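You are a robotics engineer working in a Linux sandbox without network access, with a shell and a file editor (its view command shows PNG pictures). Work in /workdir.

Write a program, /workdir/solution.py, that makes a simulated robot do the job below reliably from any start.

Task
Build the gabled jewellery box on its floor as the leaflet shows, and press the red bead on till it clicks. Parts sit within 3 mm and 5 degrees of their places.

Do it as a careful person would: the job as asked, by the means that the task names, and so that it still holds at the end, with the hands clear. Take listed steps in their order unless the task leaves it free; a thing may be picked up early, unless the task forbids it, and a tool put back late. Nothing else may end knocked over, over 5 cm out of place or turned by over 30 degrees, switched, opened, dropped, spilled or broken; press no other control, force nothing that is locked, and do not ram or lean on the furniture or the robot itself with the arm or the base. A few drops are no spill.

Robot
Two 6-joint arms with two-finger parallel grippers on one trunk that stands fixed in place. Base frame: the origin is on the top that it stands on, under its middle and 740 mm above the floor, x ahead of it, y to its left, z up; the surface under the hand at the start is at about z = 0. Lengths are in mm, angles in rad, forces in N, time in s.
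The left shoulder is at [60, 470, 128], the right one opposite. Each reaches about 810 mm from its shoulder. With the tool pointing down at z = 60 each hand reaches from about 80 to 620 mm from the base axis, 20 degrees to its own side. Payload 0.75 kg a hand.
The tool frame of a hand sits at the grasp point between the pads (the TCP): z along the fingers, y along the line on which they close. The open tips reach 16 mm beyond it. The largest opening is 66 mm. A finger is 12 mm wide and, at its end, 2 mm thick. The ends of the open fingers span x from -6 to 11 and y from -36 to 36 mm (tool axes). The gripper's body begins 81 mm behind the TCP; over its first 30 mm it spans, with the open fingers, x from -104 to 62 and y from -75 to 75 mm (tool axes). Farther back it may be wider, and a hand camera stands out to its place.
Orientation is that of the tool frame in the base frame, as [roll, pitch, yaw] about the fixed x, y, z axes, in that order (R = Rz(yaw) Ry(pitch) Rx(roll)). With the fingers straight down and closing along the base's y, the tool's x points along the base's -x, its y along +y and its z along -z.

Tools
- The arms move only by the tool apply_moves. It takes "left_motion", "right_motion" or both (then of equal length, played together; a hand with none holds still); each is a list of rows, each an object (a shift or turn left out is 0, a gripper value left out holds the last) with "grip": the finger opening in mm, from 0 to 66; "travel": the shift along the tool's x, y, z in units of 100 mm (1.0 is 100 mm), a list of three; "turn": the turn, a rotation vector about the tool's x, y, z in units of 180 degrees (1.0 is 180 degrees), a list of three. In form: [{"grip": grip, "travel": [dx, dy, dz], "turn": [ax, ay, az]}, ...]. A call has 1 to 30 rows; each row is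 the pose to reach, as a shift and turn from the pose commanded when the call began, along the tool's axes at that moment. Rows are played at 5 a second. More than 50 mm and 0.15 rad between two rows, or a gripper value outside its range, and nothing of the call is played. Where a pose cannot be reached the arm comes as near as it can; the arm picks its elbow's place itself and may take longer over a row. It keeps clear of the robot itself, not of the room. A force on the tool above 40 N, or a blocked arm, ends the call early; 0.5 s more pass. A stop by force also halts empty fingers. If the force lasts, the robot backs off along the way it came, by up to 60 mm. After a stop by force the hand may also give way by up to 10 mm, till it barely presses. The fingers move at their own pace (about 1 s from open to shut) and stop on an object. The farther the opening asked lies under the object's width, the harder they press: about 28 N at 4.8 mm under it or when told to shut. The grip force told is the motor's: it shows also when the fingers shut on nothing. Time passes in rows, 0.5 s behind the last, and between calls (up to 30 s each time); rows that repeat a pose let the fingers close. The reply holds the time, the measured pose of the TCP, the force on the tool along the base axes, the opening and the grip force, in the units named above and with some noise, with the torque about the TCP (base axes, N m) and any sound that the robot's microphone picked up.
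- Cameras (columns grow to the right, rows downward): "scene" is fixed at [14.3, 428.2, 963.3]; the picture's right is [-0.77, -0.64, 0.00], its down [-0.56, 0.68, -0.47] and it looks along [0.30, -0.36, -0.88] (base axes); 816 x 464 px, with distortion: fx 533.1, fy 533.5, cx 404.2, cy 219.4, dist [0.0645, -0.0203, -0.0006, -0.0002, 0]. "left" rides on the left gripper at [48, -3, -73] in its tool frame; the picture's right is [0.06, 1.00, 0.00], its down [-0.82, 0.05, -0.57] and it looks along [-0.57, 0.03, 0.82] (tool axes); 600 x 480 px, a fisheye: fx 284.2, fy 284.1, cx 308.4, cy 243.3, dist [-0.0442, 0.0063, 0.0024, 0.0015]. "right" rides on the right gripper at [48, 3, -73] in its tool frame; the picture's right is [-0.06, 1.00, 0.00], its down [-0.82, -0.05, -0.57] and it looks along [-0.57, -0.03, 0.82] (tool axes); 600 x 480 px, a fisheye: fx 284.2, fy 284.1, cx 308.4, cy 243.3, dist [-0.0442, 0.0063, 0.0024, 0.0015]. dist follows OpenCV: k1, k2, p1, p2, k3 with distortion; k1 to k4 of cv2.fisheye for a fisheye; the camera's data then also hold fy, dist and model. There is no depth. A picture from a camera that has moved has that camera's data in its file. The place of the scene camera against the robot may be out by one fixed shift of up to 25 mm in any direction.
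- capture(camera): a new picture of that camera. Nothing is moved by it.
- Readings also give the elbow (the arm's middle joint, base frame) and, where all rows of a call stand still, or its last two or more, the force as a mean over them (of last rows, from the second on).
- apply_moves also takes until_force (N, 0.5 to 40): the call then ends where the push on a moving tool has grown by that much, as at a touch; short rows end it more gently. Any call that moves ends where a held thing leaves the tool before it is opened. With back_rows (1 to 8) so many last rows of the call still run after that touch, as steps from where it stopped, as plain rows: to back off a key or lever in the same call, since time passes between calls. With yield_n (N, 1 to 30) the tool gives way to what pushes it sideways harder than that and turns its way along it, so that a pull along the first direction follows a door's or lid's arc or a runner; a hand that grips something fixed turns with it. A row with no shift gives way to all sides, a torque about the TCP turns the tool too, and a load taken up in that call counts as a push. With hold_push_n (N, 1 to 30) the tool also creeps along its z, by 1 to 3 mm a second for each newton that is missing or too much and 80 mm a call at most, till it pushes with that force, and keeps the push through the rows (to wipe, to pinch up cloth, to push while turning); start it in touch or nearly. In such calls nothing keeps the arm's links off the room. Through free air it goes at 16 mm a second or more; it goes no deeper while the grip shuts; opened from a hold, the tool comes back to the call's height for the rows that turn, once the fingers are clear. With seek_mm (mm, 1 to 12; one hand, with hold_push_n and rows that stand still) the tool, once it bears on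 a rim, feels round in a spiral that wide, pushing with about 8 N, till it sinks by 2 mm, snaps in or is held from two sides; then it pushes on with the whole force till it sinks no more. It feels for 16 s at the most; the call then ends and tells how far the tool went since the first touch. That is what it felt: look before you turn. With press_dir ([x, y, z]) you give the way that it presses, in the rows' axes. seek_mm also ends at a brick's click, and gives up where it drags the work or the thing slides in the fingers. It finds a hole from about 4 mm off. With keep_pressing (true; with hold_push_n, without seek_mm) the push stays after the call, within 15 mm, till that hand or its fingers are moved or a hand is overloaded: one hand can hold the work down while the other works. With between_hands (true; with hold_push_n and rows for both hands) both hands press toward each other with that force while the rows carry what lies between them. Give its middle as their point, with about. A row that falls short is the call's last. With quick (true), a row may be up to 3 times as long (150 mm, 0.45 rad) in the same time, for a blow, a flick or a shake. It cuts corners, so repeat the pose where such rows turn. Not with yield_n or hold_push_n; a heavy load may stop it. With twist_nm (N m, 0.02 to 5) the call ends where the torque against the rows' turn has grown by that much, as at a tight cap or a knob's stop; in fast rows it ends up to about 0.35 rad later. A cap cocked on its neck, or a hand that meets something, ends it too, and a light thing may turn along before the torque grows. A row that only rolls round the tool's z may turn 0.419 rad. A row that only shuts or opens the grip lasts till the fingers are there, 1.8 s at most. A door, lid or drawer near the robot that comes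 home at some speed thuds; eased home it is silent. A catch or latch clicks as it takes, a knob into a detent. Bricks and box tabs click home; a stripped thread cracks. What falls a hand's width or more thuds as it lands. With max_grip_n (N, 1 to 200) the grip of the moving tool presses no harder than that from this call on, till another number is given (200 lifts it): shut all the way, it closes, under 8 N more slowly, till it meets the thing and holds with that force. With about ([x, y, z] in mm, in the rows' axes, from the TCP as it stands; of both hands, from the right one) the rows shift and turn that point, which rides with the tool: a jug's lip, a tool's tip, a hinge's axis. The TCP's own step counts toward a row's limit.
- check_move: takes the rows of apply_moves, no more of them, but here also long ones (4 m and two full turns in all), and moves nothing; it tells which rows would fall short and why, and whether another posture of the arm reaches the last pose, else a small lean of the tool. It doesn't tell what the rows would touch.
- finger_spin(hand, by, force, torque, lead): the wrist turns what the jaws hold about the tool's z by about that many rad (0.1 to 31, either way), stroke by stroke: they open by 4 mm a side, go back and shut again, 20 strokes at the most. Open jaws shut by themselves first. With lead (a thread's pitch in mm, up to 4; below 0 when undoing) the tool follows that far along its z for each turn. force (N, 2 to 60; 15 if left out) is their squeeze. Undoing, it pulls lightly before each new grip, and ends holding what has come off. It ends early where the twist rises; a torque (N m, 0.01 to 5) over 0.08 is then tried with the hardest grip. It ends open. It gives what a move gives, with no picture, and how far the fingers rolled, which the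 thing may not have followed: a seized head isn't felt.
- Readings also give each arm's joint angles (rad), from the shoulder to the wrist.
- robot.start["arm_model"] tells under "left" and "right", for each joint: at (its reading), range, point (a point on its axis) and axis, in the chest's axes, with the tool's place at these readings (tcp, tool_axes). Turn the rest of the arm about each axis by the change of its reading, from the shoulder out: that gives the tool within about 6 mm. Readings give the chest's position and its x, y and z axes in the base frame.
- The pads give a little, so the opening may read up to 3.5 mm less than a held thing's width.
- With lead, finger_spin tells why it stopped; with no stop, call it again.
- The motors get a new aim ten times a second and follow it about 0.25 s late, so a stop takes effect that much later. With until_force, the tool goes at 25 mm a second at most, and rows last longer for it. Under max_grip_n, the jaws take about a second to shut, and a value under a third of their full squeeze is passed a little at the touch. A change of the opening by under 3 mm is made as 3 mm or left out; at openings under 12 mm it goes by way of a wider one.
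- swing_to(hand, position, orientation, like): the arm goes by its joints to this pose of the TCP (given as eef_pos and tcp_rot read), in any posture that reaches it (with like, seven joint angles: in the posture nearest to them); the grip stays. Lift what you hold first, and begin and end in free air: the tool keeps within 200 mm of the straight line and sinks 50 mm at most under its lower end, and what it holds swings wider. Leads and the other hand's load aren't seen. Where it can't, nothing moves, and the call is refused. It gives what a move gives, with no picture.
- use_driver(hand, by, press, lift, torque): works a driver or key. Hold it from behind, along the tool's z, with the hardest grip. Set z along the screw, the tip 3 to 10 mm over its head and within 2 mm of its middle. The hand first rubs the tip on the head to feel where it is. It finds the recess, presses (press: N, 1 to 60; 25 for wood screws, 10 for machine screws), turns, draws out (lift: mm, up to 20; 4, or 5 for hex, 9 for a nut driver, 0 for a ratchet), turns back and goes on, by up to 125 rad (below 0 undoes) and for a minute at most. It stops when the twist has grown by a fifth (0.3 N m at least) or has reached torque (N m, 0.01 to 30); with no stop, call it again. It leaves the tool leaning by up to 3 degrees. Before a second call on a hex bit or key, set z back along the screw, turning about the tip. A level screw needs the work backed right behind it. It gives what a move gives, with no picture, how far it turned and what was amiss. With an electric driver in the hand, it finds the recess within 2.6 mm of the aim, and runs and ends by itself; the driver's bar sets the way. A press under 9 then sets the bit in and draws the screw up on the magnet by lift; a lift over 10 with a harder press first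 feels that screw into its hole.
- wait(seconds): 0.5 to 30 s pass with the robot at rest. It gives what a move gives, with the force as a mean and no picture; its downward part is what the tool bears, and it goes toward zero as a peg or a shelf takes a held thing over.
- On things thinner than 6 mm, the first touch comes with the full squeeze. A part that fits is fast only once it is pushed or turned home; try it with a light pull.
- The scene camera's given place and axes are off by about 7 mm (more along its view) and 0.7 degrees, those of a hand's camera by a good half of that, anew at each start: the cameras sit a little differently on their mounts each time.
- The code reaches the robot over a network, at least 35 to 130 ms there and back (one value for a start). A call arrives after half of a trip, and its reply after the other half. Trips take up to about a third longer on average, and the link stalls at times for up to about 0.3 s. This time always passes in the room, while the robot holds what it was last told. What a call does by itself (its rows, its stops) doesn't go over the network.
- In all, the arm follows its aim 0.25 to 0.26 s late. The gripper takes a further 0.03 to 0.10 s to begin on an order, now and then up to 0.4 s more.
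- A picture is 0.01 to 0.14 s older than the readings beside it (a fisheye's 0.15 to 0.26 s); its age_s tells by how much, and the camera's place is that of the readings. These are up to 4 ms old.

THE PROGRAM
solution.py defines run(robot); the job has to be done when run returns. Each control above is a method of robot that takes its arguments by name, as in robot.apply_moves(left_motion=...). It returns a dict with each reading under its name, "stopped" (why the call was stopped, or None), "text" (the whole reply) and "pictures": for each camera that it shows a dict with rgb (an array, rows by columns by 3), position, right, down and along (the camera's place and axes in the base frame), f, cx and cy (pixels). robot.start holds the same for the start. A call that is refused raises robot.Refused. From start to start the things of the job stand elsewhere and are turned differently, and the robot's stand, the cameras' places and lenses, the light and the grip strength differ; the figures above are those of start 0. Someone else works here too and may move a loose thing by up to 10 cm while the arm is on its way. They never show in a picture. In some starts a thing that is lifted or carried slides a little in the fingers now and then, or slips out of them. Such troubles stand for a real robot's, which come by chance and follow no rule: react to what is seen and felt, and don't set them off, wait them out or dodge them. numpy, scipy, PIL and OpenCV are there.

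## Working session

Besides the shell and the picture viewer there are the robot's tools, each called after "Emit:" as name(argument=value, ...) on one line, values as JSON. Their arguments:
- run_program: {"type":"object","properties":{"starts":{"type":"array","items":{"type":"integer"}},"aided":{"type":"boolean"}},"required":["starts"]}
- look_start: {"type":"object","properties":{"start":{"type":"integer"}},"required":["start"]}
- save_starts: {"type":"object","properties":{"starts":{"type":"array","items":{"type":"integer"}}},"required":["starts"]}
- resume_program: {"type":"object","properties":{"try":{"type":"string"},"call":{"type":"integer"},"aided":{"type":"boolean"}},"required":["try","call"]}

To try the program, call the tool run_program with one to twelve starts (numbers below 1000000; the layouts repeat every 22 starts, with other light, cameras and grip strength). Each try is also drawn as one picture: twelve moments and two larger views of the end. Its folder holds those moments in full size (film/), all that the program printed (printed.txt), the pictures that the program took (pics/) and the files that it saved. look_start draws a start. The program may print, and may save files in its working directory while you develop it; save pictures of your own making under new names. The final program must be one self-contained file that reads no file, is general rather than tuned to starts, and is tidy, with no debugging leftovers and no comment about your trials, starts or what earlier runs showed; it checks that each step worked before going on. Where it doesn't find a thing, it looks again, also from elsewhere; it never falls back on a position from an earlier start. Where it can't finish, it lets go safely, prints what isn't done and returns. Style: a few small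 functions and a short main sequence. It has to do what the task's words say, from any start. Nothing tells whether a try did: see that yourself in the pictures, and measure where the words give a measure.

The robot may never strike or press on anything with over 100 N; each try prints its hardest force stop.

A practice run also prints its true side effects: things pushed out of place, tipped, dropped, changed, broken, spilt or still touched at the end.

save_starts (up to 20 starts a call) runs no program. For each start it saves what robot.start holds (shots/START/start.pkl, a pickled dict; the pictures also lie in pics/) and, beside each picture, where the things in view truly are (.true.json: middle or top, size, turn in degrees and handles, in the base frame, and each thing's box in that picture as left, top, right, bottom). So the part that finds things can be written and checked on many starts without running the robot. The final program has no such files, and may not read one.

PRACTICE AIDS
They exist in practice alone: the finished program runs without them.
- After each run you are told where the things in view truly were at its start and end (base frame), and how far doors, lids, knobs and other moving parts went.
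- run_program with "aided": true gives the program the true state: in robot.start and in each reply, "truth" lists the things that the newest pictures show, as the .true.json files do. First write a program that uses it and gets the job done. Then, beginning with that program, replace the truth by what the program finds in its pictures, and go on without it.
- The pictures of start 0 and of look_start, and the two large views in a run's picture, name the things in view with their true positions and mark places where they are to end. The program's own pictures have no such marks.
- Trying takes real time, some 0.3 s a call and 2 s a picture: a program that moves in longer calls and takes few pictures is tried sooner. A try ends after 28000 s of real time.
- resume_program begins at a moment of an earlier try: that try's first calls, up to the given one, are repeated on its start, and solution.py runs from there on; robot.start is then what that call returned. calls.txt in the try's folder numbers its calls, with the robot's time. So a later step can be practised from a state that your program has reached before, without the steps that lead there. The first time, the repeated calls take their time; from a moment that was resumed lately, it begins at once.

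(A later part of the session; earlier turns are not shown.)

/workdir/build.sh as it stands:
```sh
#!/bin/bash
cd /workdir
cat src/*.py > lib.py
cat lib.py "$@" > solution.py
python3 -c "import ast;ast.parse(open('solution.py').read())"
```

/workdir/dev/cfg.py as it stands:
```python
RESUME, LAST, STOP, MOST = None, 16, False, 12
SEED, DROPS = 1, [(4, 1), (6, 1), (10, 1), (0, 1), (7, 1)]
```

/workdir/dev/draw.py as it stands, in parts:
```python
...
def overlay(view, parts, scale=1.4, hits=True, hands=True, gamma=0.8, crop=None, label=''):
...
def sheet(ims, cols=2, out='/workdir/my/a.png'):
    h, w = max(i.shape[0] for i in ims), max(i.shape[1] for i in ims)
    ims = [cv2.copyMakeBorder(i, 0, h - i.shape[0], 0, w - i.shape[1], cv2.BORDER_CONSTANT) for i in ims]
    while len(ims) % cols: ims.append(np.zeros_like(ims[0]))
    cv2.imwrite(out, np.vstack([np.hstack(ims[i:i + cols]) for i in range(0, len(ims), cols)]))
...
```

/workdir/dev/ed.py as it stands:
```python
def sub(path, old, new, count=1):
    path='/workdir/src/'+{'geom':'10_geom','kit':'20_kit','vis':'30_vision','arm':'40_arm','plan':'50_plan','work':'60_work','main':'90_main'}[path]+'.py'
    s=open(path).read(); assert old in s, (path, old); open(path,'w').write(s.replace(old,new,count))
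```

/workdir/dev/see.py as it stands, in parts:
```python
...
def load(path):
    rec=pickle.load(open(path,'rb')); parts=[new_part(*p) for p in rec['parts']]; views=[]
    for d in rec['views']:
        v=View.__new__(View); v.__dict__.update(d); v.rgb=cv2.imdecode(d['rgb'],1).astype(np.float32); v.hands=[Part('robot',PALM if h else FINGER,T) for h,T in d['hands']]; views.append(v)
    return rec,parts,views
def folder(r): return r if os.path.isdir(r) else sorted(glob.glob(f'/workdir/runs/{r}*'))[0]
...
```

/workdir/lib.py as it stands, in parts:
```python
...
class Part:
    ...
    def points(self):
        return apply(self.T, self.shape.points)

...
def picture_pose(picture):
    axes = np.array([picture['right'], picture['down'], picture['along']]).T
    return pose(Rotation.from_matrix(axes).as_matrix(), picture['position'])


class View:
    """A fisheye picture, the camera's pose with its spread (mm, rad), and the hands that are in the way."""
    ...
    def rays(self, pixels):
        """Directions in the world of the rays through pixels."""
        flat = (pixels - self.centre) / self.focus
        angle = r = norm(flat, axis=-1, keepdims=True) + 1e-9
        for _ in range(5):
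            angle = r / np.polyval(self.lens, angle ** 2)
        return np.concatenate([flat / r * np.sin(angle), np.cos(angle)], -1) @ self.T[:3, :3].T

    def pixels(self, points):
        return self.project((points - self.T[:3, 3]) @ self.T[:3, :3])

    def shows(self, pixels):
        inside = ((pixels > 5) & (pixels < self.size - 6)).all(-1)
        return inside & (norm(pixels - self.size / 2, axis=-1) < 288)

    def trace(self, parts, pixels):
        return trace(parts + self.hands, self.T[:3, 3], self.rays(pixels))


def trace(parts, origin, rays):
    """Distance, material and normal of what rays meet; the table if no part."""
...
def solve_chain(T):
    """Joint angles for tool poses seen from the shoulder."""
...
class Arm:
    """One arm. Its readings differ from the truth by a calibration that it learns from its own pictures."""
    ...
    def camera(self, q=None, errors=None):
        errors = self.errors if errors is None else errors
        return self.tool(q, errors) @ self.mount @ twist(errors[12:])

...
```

```bash
cd /workdir && cat dev/see.py dev/zoom.py dev/ed.py dev/t4.py dev/t15.py dev/mock.py
```

```text
from draw import *
import os
def load(path):
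    rec=pickle.load(open(path,'rb')); parts=[new_part(*p) for p in rec['parts']]; views=[]
    for d in rec['views']:
        v=View.__new__(View); v.__dict__.update(d); v.rgb=cv2.imdecode(d['rgb'],1).astype(np.float32); v.hands=[Part('robot',PALM if h else FINGER,T) for h,T in d['hands']]; views.append(v)
    return rec,parts,views
def folder(r): return r if os.path.isdir(r) else sorted(glob.glob(f'/workdir/runs/{r}*'))[0]
if __name__=='__main__':
    o=dict(a.split('=') for a in sys.argv[2:] if '=' in a); ims=[]; R=float(o.get('r',110)); S=float(o.get('s',2))
    for n in [a for a in sys.argv[2:] if '=' not in a]:
        rec,parts,views=load(folder(sys.argv[1])+'/v%03d.pkl'%int(n)); p=parts[rec['part']]
        for k,v in enumerate(views):
            if 'v' in o and k!=int(o['v']): continue
            c=v.pixels(apply(p.T,np.array([[0,0,float(o['z'])]])) if 'z' in o else p.middle()[None])[0]
            raw='raw' in o
            ims.append(overlay(v,[] if raw else parts,scale=S,hits='hits' in o,hands='hands' in o,crop=(c,R) if R else None,label=f'{n} {v.side}',gamma=float(o.get('g',0.7))))
    sheet(ims,int(o.get('c',2)))
"""zoom.py RUN x,y,z n[:v].. r= s= c= raw=1"""
from see import *
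o=dict(a.split('=') for a in sys.argv[3:] if '=' in a); P=np.array([[float(a) for a in sys.argv[2].split(',')]]); ims=[]
for n in [a for a in sys.argv[3:] if '=' not in a]:
    n,*vs=n.split(':')
    rec,parts,views=load(folder(sys.argv[1])+'/v%03d.pkl'%int(n))
    for k,v in enumerate(views):
        if vs and str(k) not in vs: continue
        for raw in ([1,0] if o.get('raw')=='2' else [int(o.get('raw',0))]):
            ims.append(overlay(v,[] if raw else parts,scale=float(o.get('s',4)),crop=(v.pixels(P)[0],float(o.get('r',50))),label=f'{n} {v.side}',gamma=float(o.get('g',0.7))))
sheet(ims,int(o.get('c',4)))
def sub(path, old, new, count=1):
    path='/workdir/src/'+{'geom':'10_geom','kit':'20_kit','vis':'30_vision','arm':'40_arm','plan':'50_plan','work':'60_work','main':'90_main'}[path]+'.py'
    s=open(path).read(); assert old in s, (path, old); open(path,'w').write(s.replace(old,new,count))
from see import *
import re
for a in sys.argv[1:]:
    path=f'/workdir/my/survey{a}.pkl' if a.isdigit() else sorted(glob.glob(folder(a)+'/survey*.pkl'))[0]; s=int(re.findall(r'\d+',a)[-1])%22
    rec,parts,views=load(path)
    tr=truth(s); off=np.array([[t['centre'][0]-95,-70,0] for t in tr if 'post' in t['name']]).max(0)
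    line=f'{s}'; t0=time.time(); ev=Evidence(views,standing_parts())
    for kind in ('frame','insert','panel','panel','beam','bead'):
        p,q=search(kind,ev,TABLE); g=ev.gain(p); tw=ev.gain(new_part(kind,p.T@TWINS[kind])) if kind in TWINS else 0; ev.add(p)
        t=min((t for t in tr if t['name'].endswith(kind)),key=lambda t:norm(t['centre']-off-p.middle()))
        yaw=np.degrees(np.arctan2(p.T[1,0],p.T[0,0]))-90
        line+=f" | {kind[:4]} q{q:.2f} g{g:.0f}/{tw:.0f} e{norm(t['centre']-off-p.middle()):.1f} y{(yaw-t['yaw']+180)%360-180:.0f} t{np.degrees(np.arccos(p.T[2,2])):.0f}/{t['tilt']:.0f}"
    print(line,'%.0fs'%(time.time()-t0),flush=True)
from st import *
import importlib.util
def shop_of(run,k,name=None):
    s = pickle.load(open(folder(run)+'/'+(name or 'state%02d.pkl'%k), 'rb')); shop = Workshop.__new__(Workshop); shop.arms = []
    shop.parts = [new_part(*p) for p in s['parts']]; shop.fixed = [shop.parts[i] for i in s['fixed']]; shop.unsure=set(); shop.strays=set()
    for d in s['arms']:
        arm = Arm.__new__(Arm); arm.__dict__.update(dict(opening=66,setbacks=0),**d); shop.arms.append(arm); arm.load=None if arm.load is None else shop.parts[arm.load]
    steps = instructions()
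    for j,(step, i) in enumerate(zip(steps, s['steps'])):
        step.part = None if i is None else shop.parts[i]; step.seat = s['seats'][j] if 'seats' in s else step.part and step.part.T
    return shop,steps
def show(p,shop):
    g=p.grasp
    return f"{p.purpose} {p.arm.side} from {'hand' if p.arm.load else 'OTHER' if shop.holder() else describe(p.part.T@g.start)} pad {apply(g.held,PAD[None])[0].round()} {'SCOOP %.0f'%gap_between(g.start,g.held)[1] if g.opening==SCOOP else ''} "+('' if p.goal is None else f"-> {new_part(p.part.kind,p.goal).middle().round()} {describe(p.goal@g.held)}")+f" c{p.cost:.2f}"
if __name__=='__main__':
    for kind in PINCHES:
        t=time.time(); print(kind,len(usual_grasps(kind)),len(all_grasps(kind)),len(scoops(kind)),'%.1fs'%(time.time()-t))
    for k in range(16):
        shop,steps=shop_of(sys.argv[1],k); step=steps[k]; t=time.time()
        parts=[p for p in shop.parts if p.kind==step.kind and p not in shop.fixed]
        p=shop.plan(step,parts); t=time.time()-t
        can=[direct_plan([Holds(Room(a,shop.without(p.part)),p.part,usual_grasps(step.kind))],step.goals,step.depth+HOVER) for a in shop.arms]
        print(k,step.kind,show(p,shop),'%.1fs'%t,['%.1f'%c.cost if c else '-' for c in can])
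"""kinematic mock with rendering: python3 mock.py START"""
import os, sys, pickle, importlib.util
sys.path.insert(0,'/workdir/dev'); os.makedirs('/tmp/mock',exist_ok=True); os.chdir('/tmp/mock')
from t_plan import *
class Mock:
    class Refused(Exception): pass
    def __init__(s, n):
        s.start=pickle.load(open(f'/workdir/shots/{n}/start.pkl','rb')); s.parts,arms,ox=world(n); s.t=0
        s.arms={a.side:a for a in arms}
        for a in arms: a.read(s.start); a.errors[6:12]=np.random.randn(6)*0.02; a.aim=a.q; a.gap=66
    def reply(s):
        r=dict(t=s.t,stopped=None,text='',pictures={})
        for k,a in s.arms.items():
            T=a.shoulder@chain(a.q)[2]; r[k+'_eef_pos']=T[:3,3]; r[k+'_tcp_rot']=Rotation.from_matrix(T[:3,:3]).as_euler('xyz'); r[k+'_finger_gap']=a.gap; r[k+'_wrist_force']=[0,0,0]
            r[k+'_joint angles']=np.insert(a.q*np.array([-a.sign,1,1,-a.sign,1,-a.sign]),2,0)
            if a.load: a.load.T=a.tool()@inv(a.grasp)
        return r
    def to(s,a,aim):
        a.heading=np.clip(a.heading+(aim-a.aim)/0.01,-1,1); a.aim=aim; a.q=aim-droop(aim,a.heading)
    def wait(s,seconds): s.t+=seconds; return s.reply()
    def swing_to(s,hand,position,orientation,like):
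        a=s.arms[hand]; s.t+=2; s.to(a,solve_chain(inv(a.shoulder)@pose(Rotation.from_euler('xyz',orientation).as_matrix(),position))); return s.reply()
    def apply_moves(s,**kw):
        for k,a in s.arms.items():
            T0=chain(a.aim)[2]; last=np.zeros(6)
            for row in kw.get(k+'_motion',[]):
                x=np.r_[np.array(row.get('travel',[0,0,0]))*100,np.array(row.get('turn',[0,0,0]))*np.pi]
                assert norm((x-last)[:3])<50 and norm((x-last)[3:])<0.15, 'row too long'
                last=x; s.to(a,solve_chain(T0@twist(x))); s.t+=0.2
                if 'grip' in row:
                    a.gap=row['grip']; a.load=None
                    if a.gap<1:
                        line=apply(a.tool(),PAD+[0,0,3]+np.arange(-20,20,.25)[:,None]*Y)
                        for p in s.parts[2:]:
                            w=np.any([p.shape.depth(apply(inv(p.T),line+e*a.tool()[:3,0]+f*a.tool()[:3,2]))>0 for e in(-5,0,5) for f in (0,-5)],0).nonzero()[0]
                            if len(w): a.gap=np.ptp(w)*.25-2; a.load=p; a.grasp=inv(p.T)@a.tool()
        return s.reply()
    def capture(s,camera):
        a=s.arms[camera]; pic=dict(s.start['pictures'][camera]); v=View(pic,a.camera(),(1,1),[h for b in s.arms.values() for h in b.hand()])
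        px=np.indices((480,600)).reshape(2,-1)[::-1].T.astype(float); d,k,n=v.trace(s.parts,px)
        pic['rgb']=cv2.GaussianBlur(shade(k,n).reshape(480,600,3),(0,0),0.8).astype(np.uint8)
        return dict(t=s.t,stopped=None,text='',pictures={camera:pic})
spec=importlib.util.spec_from_file_location('solution','/workdir/solution.py'); m=importlib.util.module_from_spec(spec); sys.modules['solution']=m; spec.loader.exec_module(m)
if len(sys.argv)>2: m.LAST=int(sys.argv[2])
m.run(Mock(int(sys.argv[1])))
```

```bash
cd /workdir && ls runs/037_start4 | grep -v -E "^v[0-9]|^act|^survey" ; ls runs/037_start4/film; sed -n '1120,1140p' runs/037_start4/calls.txt | cut -c1-330; sed -n '179,184p' runs/037_start4/log.txt | cut -c1-600
```

```text
calls.txt
film
film.png
log.txt
pics
printed.txt
solution.py
state00.pkl
state04.pkl
state06.pkl
state07.pkl
state10.pkl
00_0s.png
01_41s.png
02_118s.png
03_184s.png
04_298s.png
05_447s.png
06_712s.png
07_987s.png
08_1223s.png
09_1436s.png
10_1766s.png
11_1984s.png
1120 1760.9 s swing_to
1121 1761.9 s wait
1122 1762.0 s capture
1123 1764.5 s swing_to
1124 1766.4 s swing_to
1125 1767.4 s wait
1126 1767.5 s capture
1127 1769.8 s swing_to
1128 1771.3 s swing_to
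1129 1772.0 s apply_moves
1130 1773.7 s swing_to
1131 1774.5 s apply_moves
1132 1776.1 s swing_to
1133 1776.9 s apply_moves
1134 1778.6 s swing_to
1135 1779.3 s apply_moves
1136 1781.0 s swing_to
1137 1783.1 s swing_to
1138 1784.4 s apply_moves
1139 1786.7 s swing_to
1140 1787.7 s wait
1107  1739     grip l 66 gap 66.0 moved [0.4 -0.2 0.5][0.0 -0.1 -0.0]
1118  1752   v038 INSPECT post q0.55 [193.4 296.3 7.9] up [-1.00 0.02 -0.00] gain [5934 5164 4787 5557 4568 5328 4958 4198] cpu 501
1118  1752 TROUBLE Lost('the post is out of reach') plan [202 343 74] [-139 -411 275]
1119  1760     grip l 66 gap 66.0 moved [0.6 0.4 -0.2][-0.0 -0.1 -0.0]
1128  1771    >> swing_to stopped (left hand): the force on the tool passed its limit at 106 N (the readings are from after the stop); the commanded pose is now the measured one stops so far: 1, the hardest at 106 N | stopped (left hand): the force on the tool passed its limit at 106 N (the readings are from after the stop); the commanded pose is now the measured one
1128  1771 TROUBLE Trouble('stopped (left hand): the force on the tool passed its limit at 106 N (the readings are from moved <- swing <- travel <- face <- views_of <- inspect <- make_sure [53 625 570] [-139 -411 275]
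```

View /workdir/runs/037_start4/film/10_1766s.png

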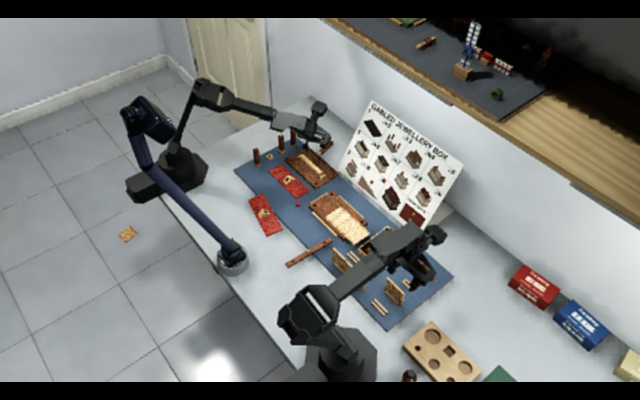

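```bash
cd /workdir && ls runs/037_start4/pics | wc -l; ls runs/037_start4/pics | tail -30 | tr '\n' ' '; ls runs/037_start4/act* | tr '\n' ' '
```

```text
694
945_left.json 945_left.png 948_left.json 948_left.png 953_right.json 953_right.png 956_right.json 956_right.png 959_right.json 959_right.png 962_right.json 962_right.png 965_right.json 965_right.png 968_right.json 968_right.png 971_right.json 971_right.png 977_right.json 977_right.png 981_right.json 981_right.png 984_right.json 984_right.png 988_right.json 988_right.png 997_right.json 997_right.png 998_left.json 998_left.png runs/037_start4/act0188.pkl runs/037_start4/act0234.pkl runs/037_start4/act0277.pkl runs/037_start4/act0320.pkl runs/037_start4/act0366.pkl runs/037_start4/act0406.pkl runs/037_start4/act0446.pkl runs/037_start4/act0486.pkl runs/037_start4/act0532.pkl runs/037_start4/act0578.pkl runs/037_start4/act0658.pkl runs/037_start4/act0665.pkl runs/037_start4/act0827.pkl runs/037_start4/act0870.pkl runs/037_start4/act0916.pkl runs/037_start4/act0927.pkl runs/037_start4/act0935.pkl runs/037_start4/act0941.pkl runs/037_start4/act0952.pkl runs/037_start4/act0959.pkl runs/037_start4/act1093.pkl runs/037_start4/act1106.pkl runs/037_start4/act1118.pkl runs/037_start4/act1128.pkl runs/037_start4/act1130.pkl runs/037_start4/act1132.pkl runs/037_start4/act1134.pkl runs/037_start4/act1136.pkl runs/037_start4/act1203.pkl runs/037_start4/act1215.pkl runs/037_start4/act1227.pkl runs/037_start4/act1239.pkl runs/037_start4/act1251.pkl runs/037_start4/act1263.pkl 
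```

```bash
cd /workdir && python3 -c "
from PIL import Image
import glob
fs=[]
for s in (0,1,2,3,4,5,6,7,8,9,12,13,15,16,18):
    g=sorted(glob.glob(f'runs/*_start{s}/film/00_*.png'))
    if g: fs.append(g[-1])
print(fs)
W,H=480,300
im=Image.new('RGB',(W*4,H*4))
for i,f in enumerate(fs): im.paste(Image.open(f).resize((W,H)),(i%4*W,i//4*H))
im.save('my/a.png')
"
```

```text
['runs/026_start0/film/00_0s.png', 'runs/030_start1/film/00_0s.png', 'runs/030_start2/film/00_0s.png', 'runs/030_start3/film/00_0s.png', 'runs/037_start4/film/00_0s.png', 'runs/030_start5/film/00_0s.png', 'runs/030_start6/film/00_0s.png', 'runs/019_start7/film/00_0s.png', 'runs/013_start8/film/00_0s.png', 'runs/013_start9/film/00_0s.png', 'runs/030_start12/film/00_0s.png', 'runs/037_start13/film/00_0s.png', 'runs/015_start15/film/00_0s.png', 'runs/015_start16/film/00_0s.png', 'runs/015_start18/film/00_0s.png']
```

View /workdir/my/a.png

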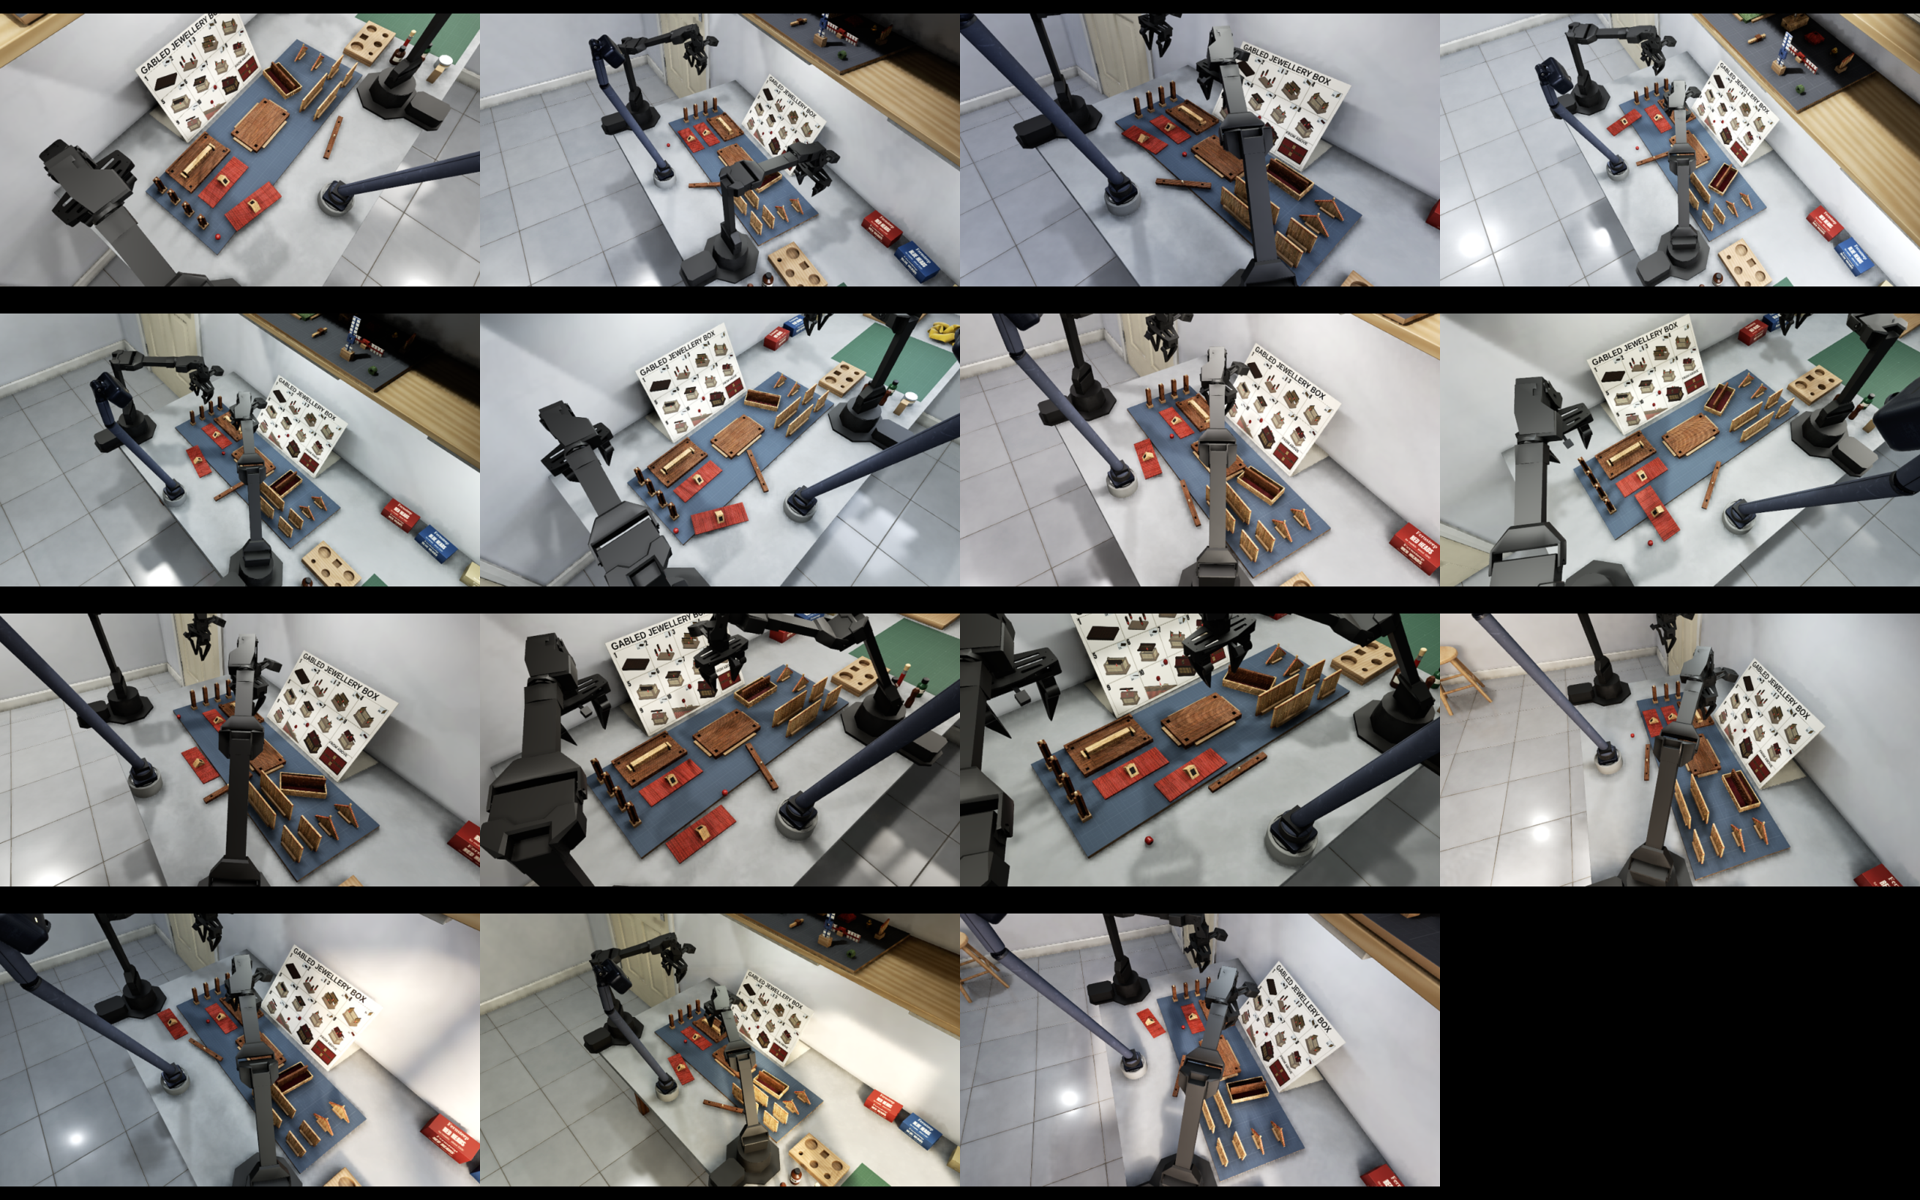

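```bash
cd /workdir && python3 -c "
import json,glob,numpy as np
L=[]
for f in glob.glob('runs/03[0-7]_*/pics/*.json'):
    d=json.load(open(f))
    if 'along' in d and 'true' not in f and 'scene' not in f:
        a=np.array(d['along']); p=np.array(d['position'])
        t=np.array([480,p[1]+ (200*a[1]),650])-p; t/=np.linalg.norm(t)
        L.append((t@a,f,p.round(),a.round(2)))
L.sort(key=lambda x:-x[0])
for l in L[:12]: print(l)
from PIL import Image
im=Image.new('RGB',(1800,960))
for i,l in enumerate(L[:12:2]): im.paste(Image.open(l[1].replace('.json','.png')),(i%3*600,i//3*480))
im.save('my/a.png')
"
```

```text
(np.float64(0.9463292957042327), 'runs/037_start4/pics/725_left.json', array([167.,  60., 155.]), array([ 0.49, -0.47,  0.73]))
(np.float64(0.8574015364295934), 'runs/037_start13/pics/167_left.json', array([289., 114., 165.]), array([ 0.  , -0.61,  0.79]))
(np.float64(0.7942836106289319), 'runs/037_start13/pics/274_left.json', array([142., 170., 180.]), array([ 0.19, -0.75,  0.63]))
(np.float64(0.7281557492754738), 'runs/030_start5/pics/801_left.json', array([242.,  81., 148.]), array([ 0.61, -0.72,  0.34]))
(np.float64(0.726130050505445), 'runs/030_start5/pics/805_left.json', array([242.,  81., 147.]), array([ 0.61, -0.72,  0.34]))
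(np.float64(0.7239772509630119), 'runs/030_start5/pics/809_left.json', array([242.,  81., 146.]), array([ 0.61, -0.72,  0.33]))
(np.float64(0.7228321797736611), 'runs/030_start5/pics/813_left.json', array([241.,  82., 145.]), array([ 0.61, -0.72,  0.33]))
(np.float64(0.7216987897915593), 'runs/030_start5/pics/817_left.json', array([241.,  82., 145.]), array([ 0.61, -0.72,  0.33]))
(np.float64(0.7209335385663393), 'runs/030_start5/pics/821_left.json', array([241.,  82., 144.]), array([ 0.61, -0.72,  0.33]))
(np.float64(0.7202362482963817), 'runs/030_start5/pics/825_left.json', array([241.,  82., 144.]), array([ 0.61, -0.72,  0.33]))
(np.float64(0.7196544008150348), 'runs/030_start5/pics/830_left.json', array([241.,  82., 144.]), array([ 0.61, -0.72,  0.33]))
(np.float64(0.7099417671067106), 'runs/030_start1/pics/1375_left.json', array([353.,  33., 156.]), array([ 0.14, -0.9 ,  0.41]))
```

View /workdir/my/a.png

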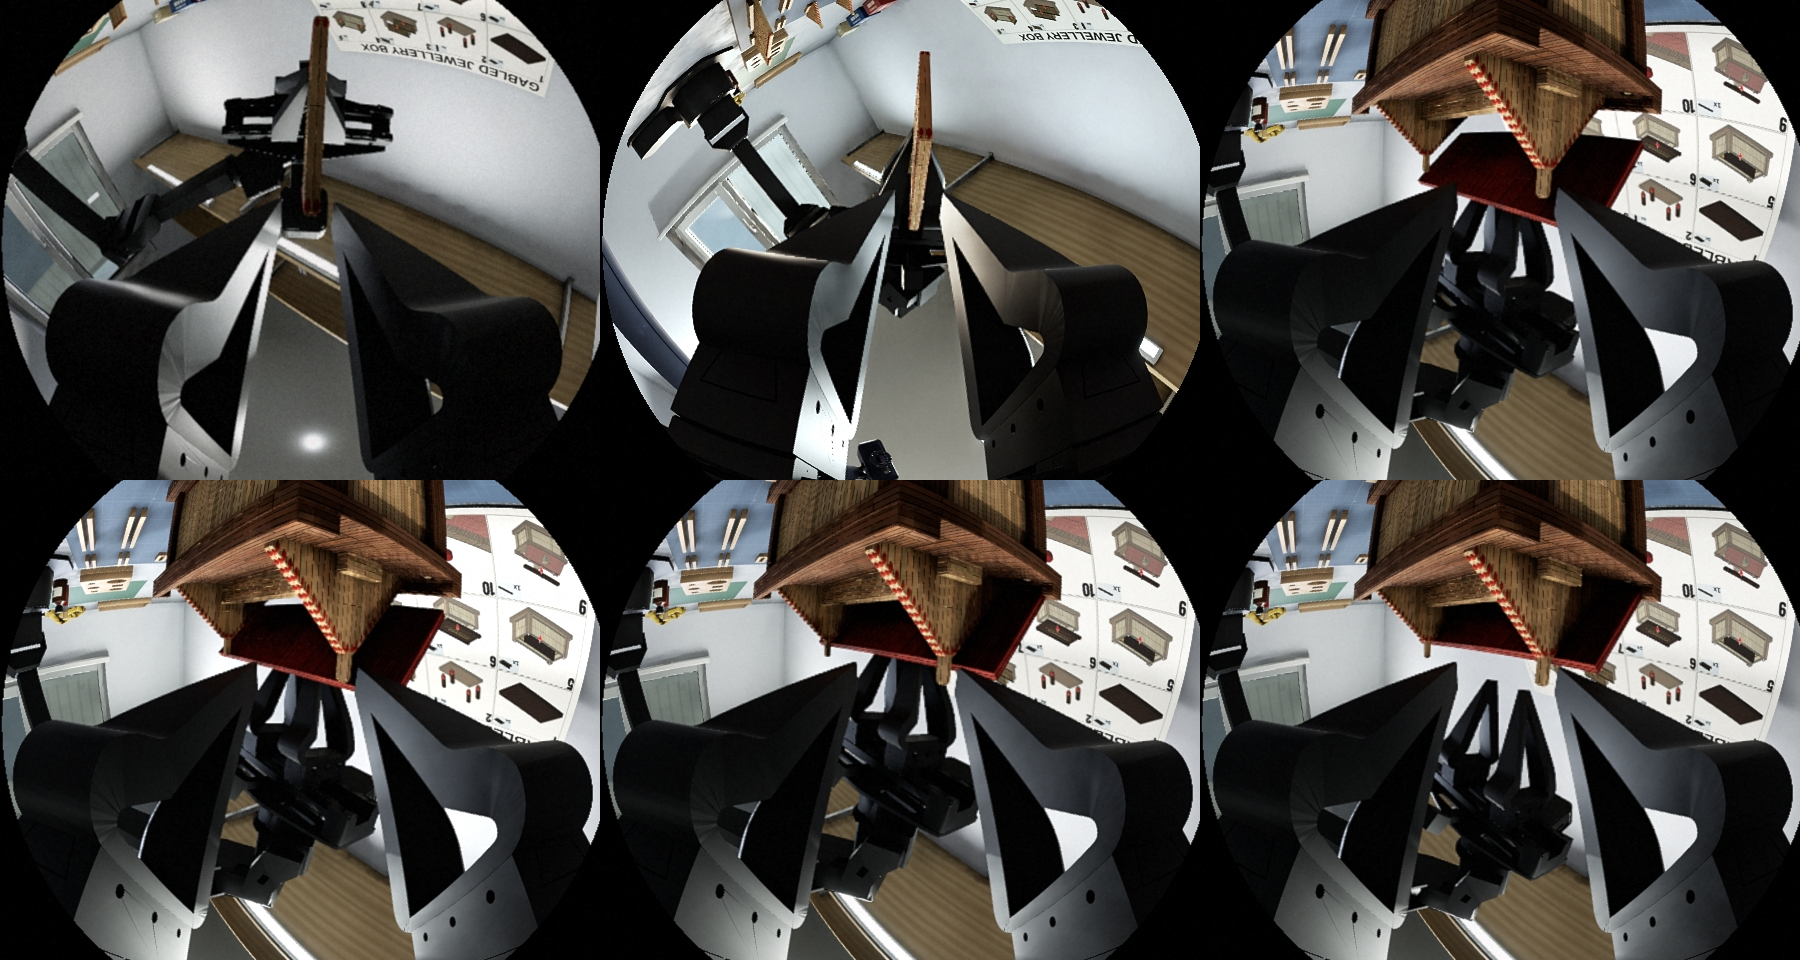

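```bash
cd /workdir/dev && export OMP_NUM_THREADS=1 && cat > t18.py <<'E'
from see import *
import json
def ray(run,n,side,px):
    d=json.load(open(f'/workdir/runs/{run}/pics/{n}_{side}.json'))
    for f in sorted(glob.glob(f'/workdir/runs/{run}/v*.pkl')):
        rec=pickle.load(open(f,'rb'))
        if abs(rec['n']-n)<=1:
            rec,parts,views=load(f); v=[v for v in views if v.side==side][0]
            return v.T[:3,3], v.rays(np.array(px,float))
for run,n,ox,px in (('037_start4',725,389,[(480,232),(400,205),(330,290),(430,372),(320,262)]),('037_start13',167,339,[(500,205),(400,160),(570,385),(550,350)]),('030_start5',801,339,[(300,350),(240,445),(260,440)])):
    o,r=ray(run,n,'left',px); o=o+[ox,-70,0]
    print(o.round(), [round(np.degrees(np.arctan2(a[2],a[0])),1) for a in r])
E
python3 t18.py
```

```text
Traceback (most recent call last):
  File "/workdir/dev/t18.py", line 11, in <module>
    o,r=ray(run,n,'left',px); o=o+[ox,-70,0]
    ^^^
TypeError: cannot unpack non-iterable NoneType object
```

```bash
cd /workdir/dev && export OMP_NUM_THREADS=1 && sed -i 's/if abs(rec\[.n.\]-n)<=1:/if 0<=rec["n"]-n<=3 and any(v["side"]==side for v in rec["views"]):/' t18.py && python3 - <<'E'
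from see import *
import json
def ray(run,n,side,px,k):
    d=json.load(open(f'/workdir/runs/{run}/pics/{n}_{side}.json'))
    d['rgb']=np.zeros((480,600,3)); d.setdefault('f',d.get('fx'))
    st=pickle.load(open(f'/workdir/runs/{run}/state{k:02d}.pkl','rb')); a=Arm.__new__(Arm); a.__dict__.update(st['arms'][0])
    q=solve_chain(inv(a.shoulder)@picture_pose(d)@inv(a.mount)); v=View(d,a.camera(q),(1,1),[])
    return v.T[:3,3], v.rays(np.array(px,float))
for run,n,ox,k,px in (('037_start4',725,389,4,[(480,232),(400,205),(330,290),(430,372),(320,262)]),('037_start13',167,339,4,[(500,205),(400,160),(570,385),(550,350)]),('030_start5',801,339,4,[(300,350),(240,445),(260,440)])):
    o,r=ray(run,n,'left',px,k); o=o+[ox,-70,0]
    print(o.round(), [round(np.degrees(np.arctan2(a[2],a[0])),1) for a in r])
E
```

```text
[167.  52. 155.] [np.float64(41.5), np.float64(43.0), np.float64(65.8), np.float64(70.1), np.float64(61.5)]
[284. 117. 158.] [np.float64(72.4), np.float64(112.6), np.float64(-1.6), np.float64(6.9)]
[243.  79. 148.] [np.float64(53.2), np.float64(79.2), np.float64(74.9)]
```

```bash
cd /workdir/dev && export OMP_NUM_THREADS=1 && python3 - <<'E'
from see import *
import json
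def ray(run,n,side,px,k):
    d=json.load(open(f'/workdir/runs/{run}/pics/{n}_{side}.json'))
    d['rgb']=np.zeros((480,600,3)); d.setdefault('f',d.get('fx'))
    st=pickle.load(open(f'/workdir/runs/{run}/state{k:02d}.pkl','rb')); a=Arm.__new__(Arm); a.__dict__.update(st['arms'][0])
    q=solve_chain(inv(a.shoulder)@picture_pose(d)@inv(a.mount)); v=View(d,a.camera(q),(1,1),[])
    return v.T[:3,3], v.rays(np.array(px,float))
for run,n,ox,k,px in (('037_start4',725,389,4,[(480,232),(400,205),(330,290),(430,372),(320,262)]),('037_start13',274,339,4,[(500,205),(400,160),(570,385),(550,350)]),('030_start5',805,339,4,[(250,430),(260,440),(240,445)])):
    o,r=ray(run,n,'left',px,k); o=o+[ox,-70,0]
    print(o.round(), [round(float(np.degrees(np.arctan2(a[2],a[0]))),1) for a in r])
E
```

```text
[167.  52. 155.] [41.5, 43.0, 65.8, 70.1, 61.5]
[136. 171. 173.] [43.7, 42.2, 65.2, 62.5]
[243.  79. 147.] [75.1, 74.9, 79.1]
```

```bash
cd /workdir/dev && export OMP_NUM_THREADS=1 && python3 - <<'E'
from ed import sub
sub('plan','''TRUNK = lathe''','''SHELF, BACK_WALL = 610, 290
TRUNK = lathe''')
sub('plan','''        """Distance from points to the table and the things, or to a margin round the robot."""''','''        """Distance from points to the furniture and the things, or to a margin round the robot."""''')
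sub('plan','''return min(*near, points[:, 2].min(), most)''','''return min(*near, points[:, 2].min(), SHELF - points[:, 2].max(), BACK_WALL - points[:, 0].max(), most)''')
E
cd .. && ./build.sh dev/cfg.py dev/hook.py; cat dev/draw.py | head -60; ls runs/*/survey*.pkl | tr '\n' ' '; grep -h "found" runs/037_start*/log.txt | cut -c1-220
```

```text
import pickle, json, glob, sys, time
sys.path.insert(0, '/workdir')
from lib import *
np.set_printoptions(precision=2, suppress=True, linewidth=200)
def overlay(view, parts, scale=1.4, hits=True, hands=True, gamma=0.8, crop=None, label=''):
    im = cv2.resize((255 * (np.clip(view.rgb[:, :, ::-1], 0, 255) / 255.) ** gamma).astype(np.uint8), None, fx=scale, fy=scale, interpolation=cv2.INTER_CUBIC)
    for p in parts + (view.hands if hands else []):
        sh = p.shape; A, B = sh.corners[sh.edges[:, 0]], sh.corners[sh.edges[:, 1]]
        n = np.clip(norm(B - A, axis=1) / 0.8, 2, 300).astype(int); e = np.repeat(np.arange(len(n)), n); fr = (np.arange(len(e)) - np.repeat(np.cumsum(n) - n, n) + 0.5) / n[e]
        W = apply(p.T, A[e] + fr[:, None] * (B - A)[e]); uv = view.pixels(W); ok = view.shows(uv); W = W[ok]; uv = uv[ok]
        if not len(W): continue
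        d = norm(W - view.T[:3, 3], axis=1)
        vis = trace(parts + view.hands, view.T[:3, 3], unit(W - view.T[:3, 3]))[0] > d - 0.3
        u = ((uv[vis] + 0.5) * scale - 0.5).round().astype(int); im[u[:, 1], u[:, 0]] = (255, 255, 0) if p.kind == 'robot' else (0, 255, 0)
    if hits and hasattr(view, 'edges') and 'found' in view.edges:
        for h, g in zip(view.edges['found'], view.edges['good']):
            cv2.circle(im, tuple(((h + 0.5) * scale - 0.5).round().astype(int).tolist()), 1, (255, 0, 255) if g else (0, 0, 255), -1)
    if crop is not None:
        c, r = (np.array(crop[0]) * scale).astype(int), int(crop[1] * scale)
        im = cv2.copyMakeBorder(im, r, r, r, r, cv2.BORDER_CONSTANT); c = np.clip(c, 0, np.array(im.shape[1::-1]) - 2 * r); im = im[c[1]:c[1] + 2 * r, c[0]:c[0] + 2 * r]
    im = im[::-1, ::-1].copy()
    cv2.putText(im, label, (4, 16), 0, 0.5, (0, 255, 255), 1)
    return im
def sheet(ims, cols=2, out='/workdir/my/a.png'):
    h, w = max(i.shape[0] for i in ims), max(i.shape[1] for i in ims)
    ims = [cv2.copyMakeBorder(i, 0, h - i.shape[0], 0, w - i.shape[1], cv2.BORDER_CONSTANT) for i in ims]
    while len(ims) % cols: ims.append(np.zeros_like(ims[0]))
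    cv2.imwrite(out, np.vstack([np.hstack(ims[i:i + cols]) for i in range(0, len(ims), cols)]))
def truth(s):
    return json.load(open(f'/workdir/shots/{s}/pics/000_scene.true.json'))['things']
runs/016_start13/survey.pkl runs/017_start13/survey.pkl runs/018_start0/survey001.pkl runs/018_start13/survey001.pkl runs/018_start4/survey001.pkl runs/018_start7/survey001.pkl runs/025_start0/survey001.pkl runs/025_start13/survey001.pkl runs/025_start4/survey001.pkl runs/026_start0/survey001.pkl runs/026_start13/survey001.pkl runs/026_start13/survey130.pkl runs/026_start4/survey001.pkl runs/030_start1/survey001.pkl runs/030_start1/survey003.pkl runs/030_start1/survey005.pkl runs/030_start1/survey007.pkl runs/030_start1/survey116.pkl runs/030_start1/survey240.pkl runs/030_start1/survey257.pkl runs/030_start1/survey258.pkl runs/030_start1/survey259.pkl runs/030_start1/survey261.pkl runs/030_start12/survey001.pkl runs/030_start2/survey001.pkl runs/030_start2/survey079.pkl runs/030_start3/survey001.pkl runs/030_start5/survey001.pkl runs/030_start6/survey001.pkl runs/037_start13/survey001.pkl runs/037_start13/survey003.pkl runs/037_start13/survey009.pkl runs/037_start13/survey015.pkl runs/037_start13/survey016.pkl runs/037_start13/survey017.pkl runs/037_start13/survey018.pkl runs/037_start13/survey019.pkl runs/037_start13/survey020.pkl runs/037_start13/survey021.pkl runs/037_start13/survey022.pkl runs/037_start13/survey023.pkl runs/037_start13/survey024.pkl runs/037_start13/survey025.pkl runs/037_start13/survey026.pkl runs/037_start13/survey028.pkl runs/037_start13/survey034.pkl runs/037_start13/survey035.pkl runs/037_start13/survey036.pkl runs/037_start13/survey037.pkl runs/037_start13/survey038.pkl runs/037_start13/survey039.pkl runs/037_start13/survey040.pkl runs/037_start13/survey041.pkl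 runs/037_start13/survey042.pkl runs/037_start13/survey043.pkl runs/037_start13/survey044.pkl runs/037_start13/survey045.pkl runs/037_start4/survey001.pkl runs/037_start4/survey003.pkl runs/037_start4/survey004.pkl runs/037_start4/survey005.pkl runs/037_start4/survey006.pkl runs/037_start4/survey007.pkl runs/037_start4/survey008.pkl runs/037_start4/survey009.pkl runs/037_start4/survey010.pkl runs/037_start4/survey011.pkl runs/037_start4/survey012.pkl runs/037_start4/survey013.pkl runs/037_start4/survey014.pkl runs/037_start4/survey016.pkl runs/037_start4/survey022.pkl runs/037_start4/survey023.pkl runs/037_start4/survey024.pkl runs/037_start4/survey025.pkl runs/037_start4/survey026.pkl runs/037_start4/survey034.pkl runs/037_start4/survey036.pkl runs/037_start4/survey040.pkl   46    66 found 1 frame[73 240 24][0.0 0.0 1.0] insert[77 -205 38][0.0 0.0 1.0] panel[-36 240 25][0.0 -0.0 1.0] panel[-124 240 25][-0.0 0.0 1.0] beam[-199 35 11][0.0 -0.0 1.0] bead[-227 193 10][0.0 0.0 1.0] missing [] c
 101   166 found 3 long wall[87 -67 43][-0.9 -0.3 -0.0] missing [] cpu 120
 122   220 REFUSED swing_to it found no way there; nothing moved
 122   220 REFUSED swing_to it found no way there; nothing moved
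 133   241 REFUSED swing_to it found no way there; nothing moved
 134   243 REFUSED swing_to it found no way there; nothing moved
 144   254 REFUSED swing_to it found no way there; nothing moved
 203   332 found 9 short wall[-79 -219 27][-1.0 0.0 0.0] missing [] cpu 157
 303   502 found 15  missing ['gable'] cpu 190
 346   569 found 16  missing ['long wall', 'gable'] cpu 216
 389   646 found 17  missing ['long wall', 'gable'] cpu 240
 435   724 found 18  missing ['long wall', 'gable'] cpu 263
 478   798 found 19  missing ['long wall', 'gable'] cpu 287
 524   876 found 20  missing ['long wall', 'gable'] cpu 309
 570   954 found 21  missing ['long wall', 'gable'] cpu 329
 610  1019 found 22  missing ['long wall', 'gable'] cpu 346
 656  1092 found 23  missing ['long wall', 'gable'] cpu 365
 702  1165 found 24  missing ['long wall', 'gable'] cpu 384
 748  1237 found 25  missing ['long wall', 'gable'] cpu 402
 794  1308 found 26  missing ['long wall', 'gable'] cpu 421
 853  1396 found 28 post[-15 293 26][-0.1 -1.0 0.0] missing ['long wall'] cpu 448
 952  1564 found 34  missing ['long wall', 'short wall'] cpu 485
 995  1630 found 35  missing ['long wall', 'short wall'] cpu 501
1041  1700 found 36  missing ['long wall', 'short wall'] cpu 517
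1084  1765 found 37  missing ['long wall', 'short wall'] cpu 534
1124  1827 found 38  missing ['long wall', 'short wall'] cpu 549
1170  1897 found 39  missing ['long wall', 'short wall'] cpu 568
1213  1965 found 40  missing ['long wall', 'short wall'] cpu 585
1256  2032 found 41  missing ['long wall', 'short wall'] cpu 603
1299  2099 found 42  missing ['long wall', 'short wall'] cpu 620
1345  2170 found 43  missing ['long wall', 'short wall'] cpu 638
1391  2243 found 44  missing ['long wall', 'short wall'] cpu 657
1434  2311 found 45  missing ['long wall', 'short wall'] cpu 675
  46    68 found 1 frame[73 240 24][-0.0 -0.0 1.0] insert[24 -192 39][0.0 -0.0 1.0] panel[-36 240 25][0.0 -0.0 1.0] panel[-197 168 20][-0.1 -0.0 1.0] beam[-176 -60 22][0.0 -0.1 1.0] bead[-79 126 22][-0.0 0.0 1.0] missing
 102   167 found 3  missing ['long wall'] cpu 120
 145   236 found 4  missing ['long wall'] cpu 141
 188   308 found 5  missing ['long wall'] cpu 162
 234   381 found 6  missing ['long wall'] cpu 182
 277   451 found 7  missing ['long wall'] cpu 201
 320   518 found 8  missing ['long wall'] cpu 220
 366   591 found 9  missing ['long wall'] cpu 241
 406   656 found 10  missing ['long wall'] cpu 258
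 446   716 found 11  missing ['long wall'] cpu 274
 486   779 found 12  missing ['long wall'] cpu 291
 532   848 found 13  missing ['long wall'] cpu 311
 578   920 found 14  missing ['long wall'] cpu 329
 637  1009 found 16 short wall[84 -245 32][-0.9 0.5 -0.0] missing [] cpu 345
 668  1067 REFUSED swing_to it found no way there; nothing moved
 669  1075 REFUSED swing_to it found no way there; nothing moved
 741  1171 found 22  missing ['gable'] cpu 377
 781  1231 found 23  missing ['gable'] cpu 389
 827  1296 found 24  missing ['gable'] cpu 404
 870  1358 found 25  missing ['gable'] cpu 416
 916  1424 found 26 gable[81 -109 21][-0.9 0.2 -0.2] missing [] cpu 430
 960  1499 REFUSED swing_to it found no way there; nothing moved
 961  1503 REFUSED swing_to it found no way there; nothing moved
1035  1603 found 34 post[-94 -475 19][0.8 -0.6 -0.0] missing [] cpu 461
1093  1699 found 36 post[193 296 6][1.0 -0.0 -0.0] missing [] cpu 485
1192  1850 found 40 short wall[-8 -102 31][-1.0 -0.0 0.0] missing [] cpu 519
```

```bash
cd /workdir/dev && export OMP_NUM_THREADS=1 && cat > sv.py <<'E'
"""sv.py run:n:x,y,z ... best 3 views of a place in a survey"""
from see import *
ims=[]; o=dict(a.split('=') for a in sys.argv[1:] if '=' in a); N=int(o.get('n',4))
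for a in [a for a in sys.argv[1:] if '=' not in a]:
    run,n,P=a.split(':'); P=np.array([[float(x) for x in P.split(',')]])
    rec,parts,views=load(folder(run)+'/survey%03d.pkl'%int(n))
    vs=sorted([v for v in views if v.shows(v.pixels(P))[0] and v.trace([],v.pixels(P))[0][0]>norm(P[0]-v.T[:3,3])],key=lambda v:norm(v.T[:3,3]-P[0]))[:N]
    for v in vs+[vs[-1]]*(N-len(vs)): ims.append(overlay(v,parts if o.get('m') else [],scale=2.2,hits=False,hands=False,crop=(v.pixels(P)[0],90),label=f'{n} {v.side}',gamma=0.7))
sheet(ims,N)
E
python3 sv.py 037_start4:3:-9,-62,31 037_start4:22:80,-110,21 037_start13:16:-129,45,33 037_start13:34:-106,-219,48
```

```text
(no output)
```

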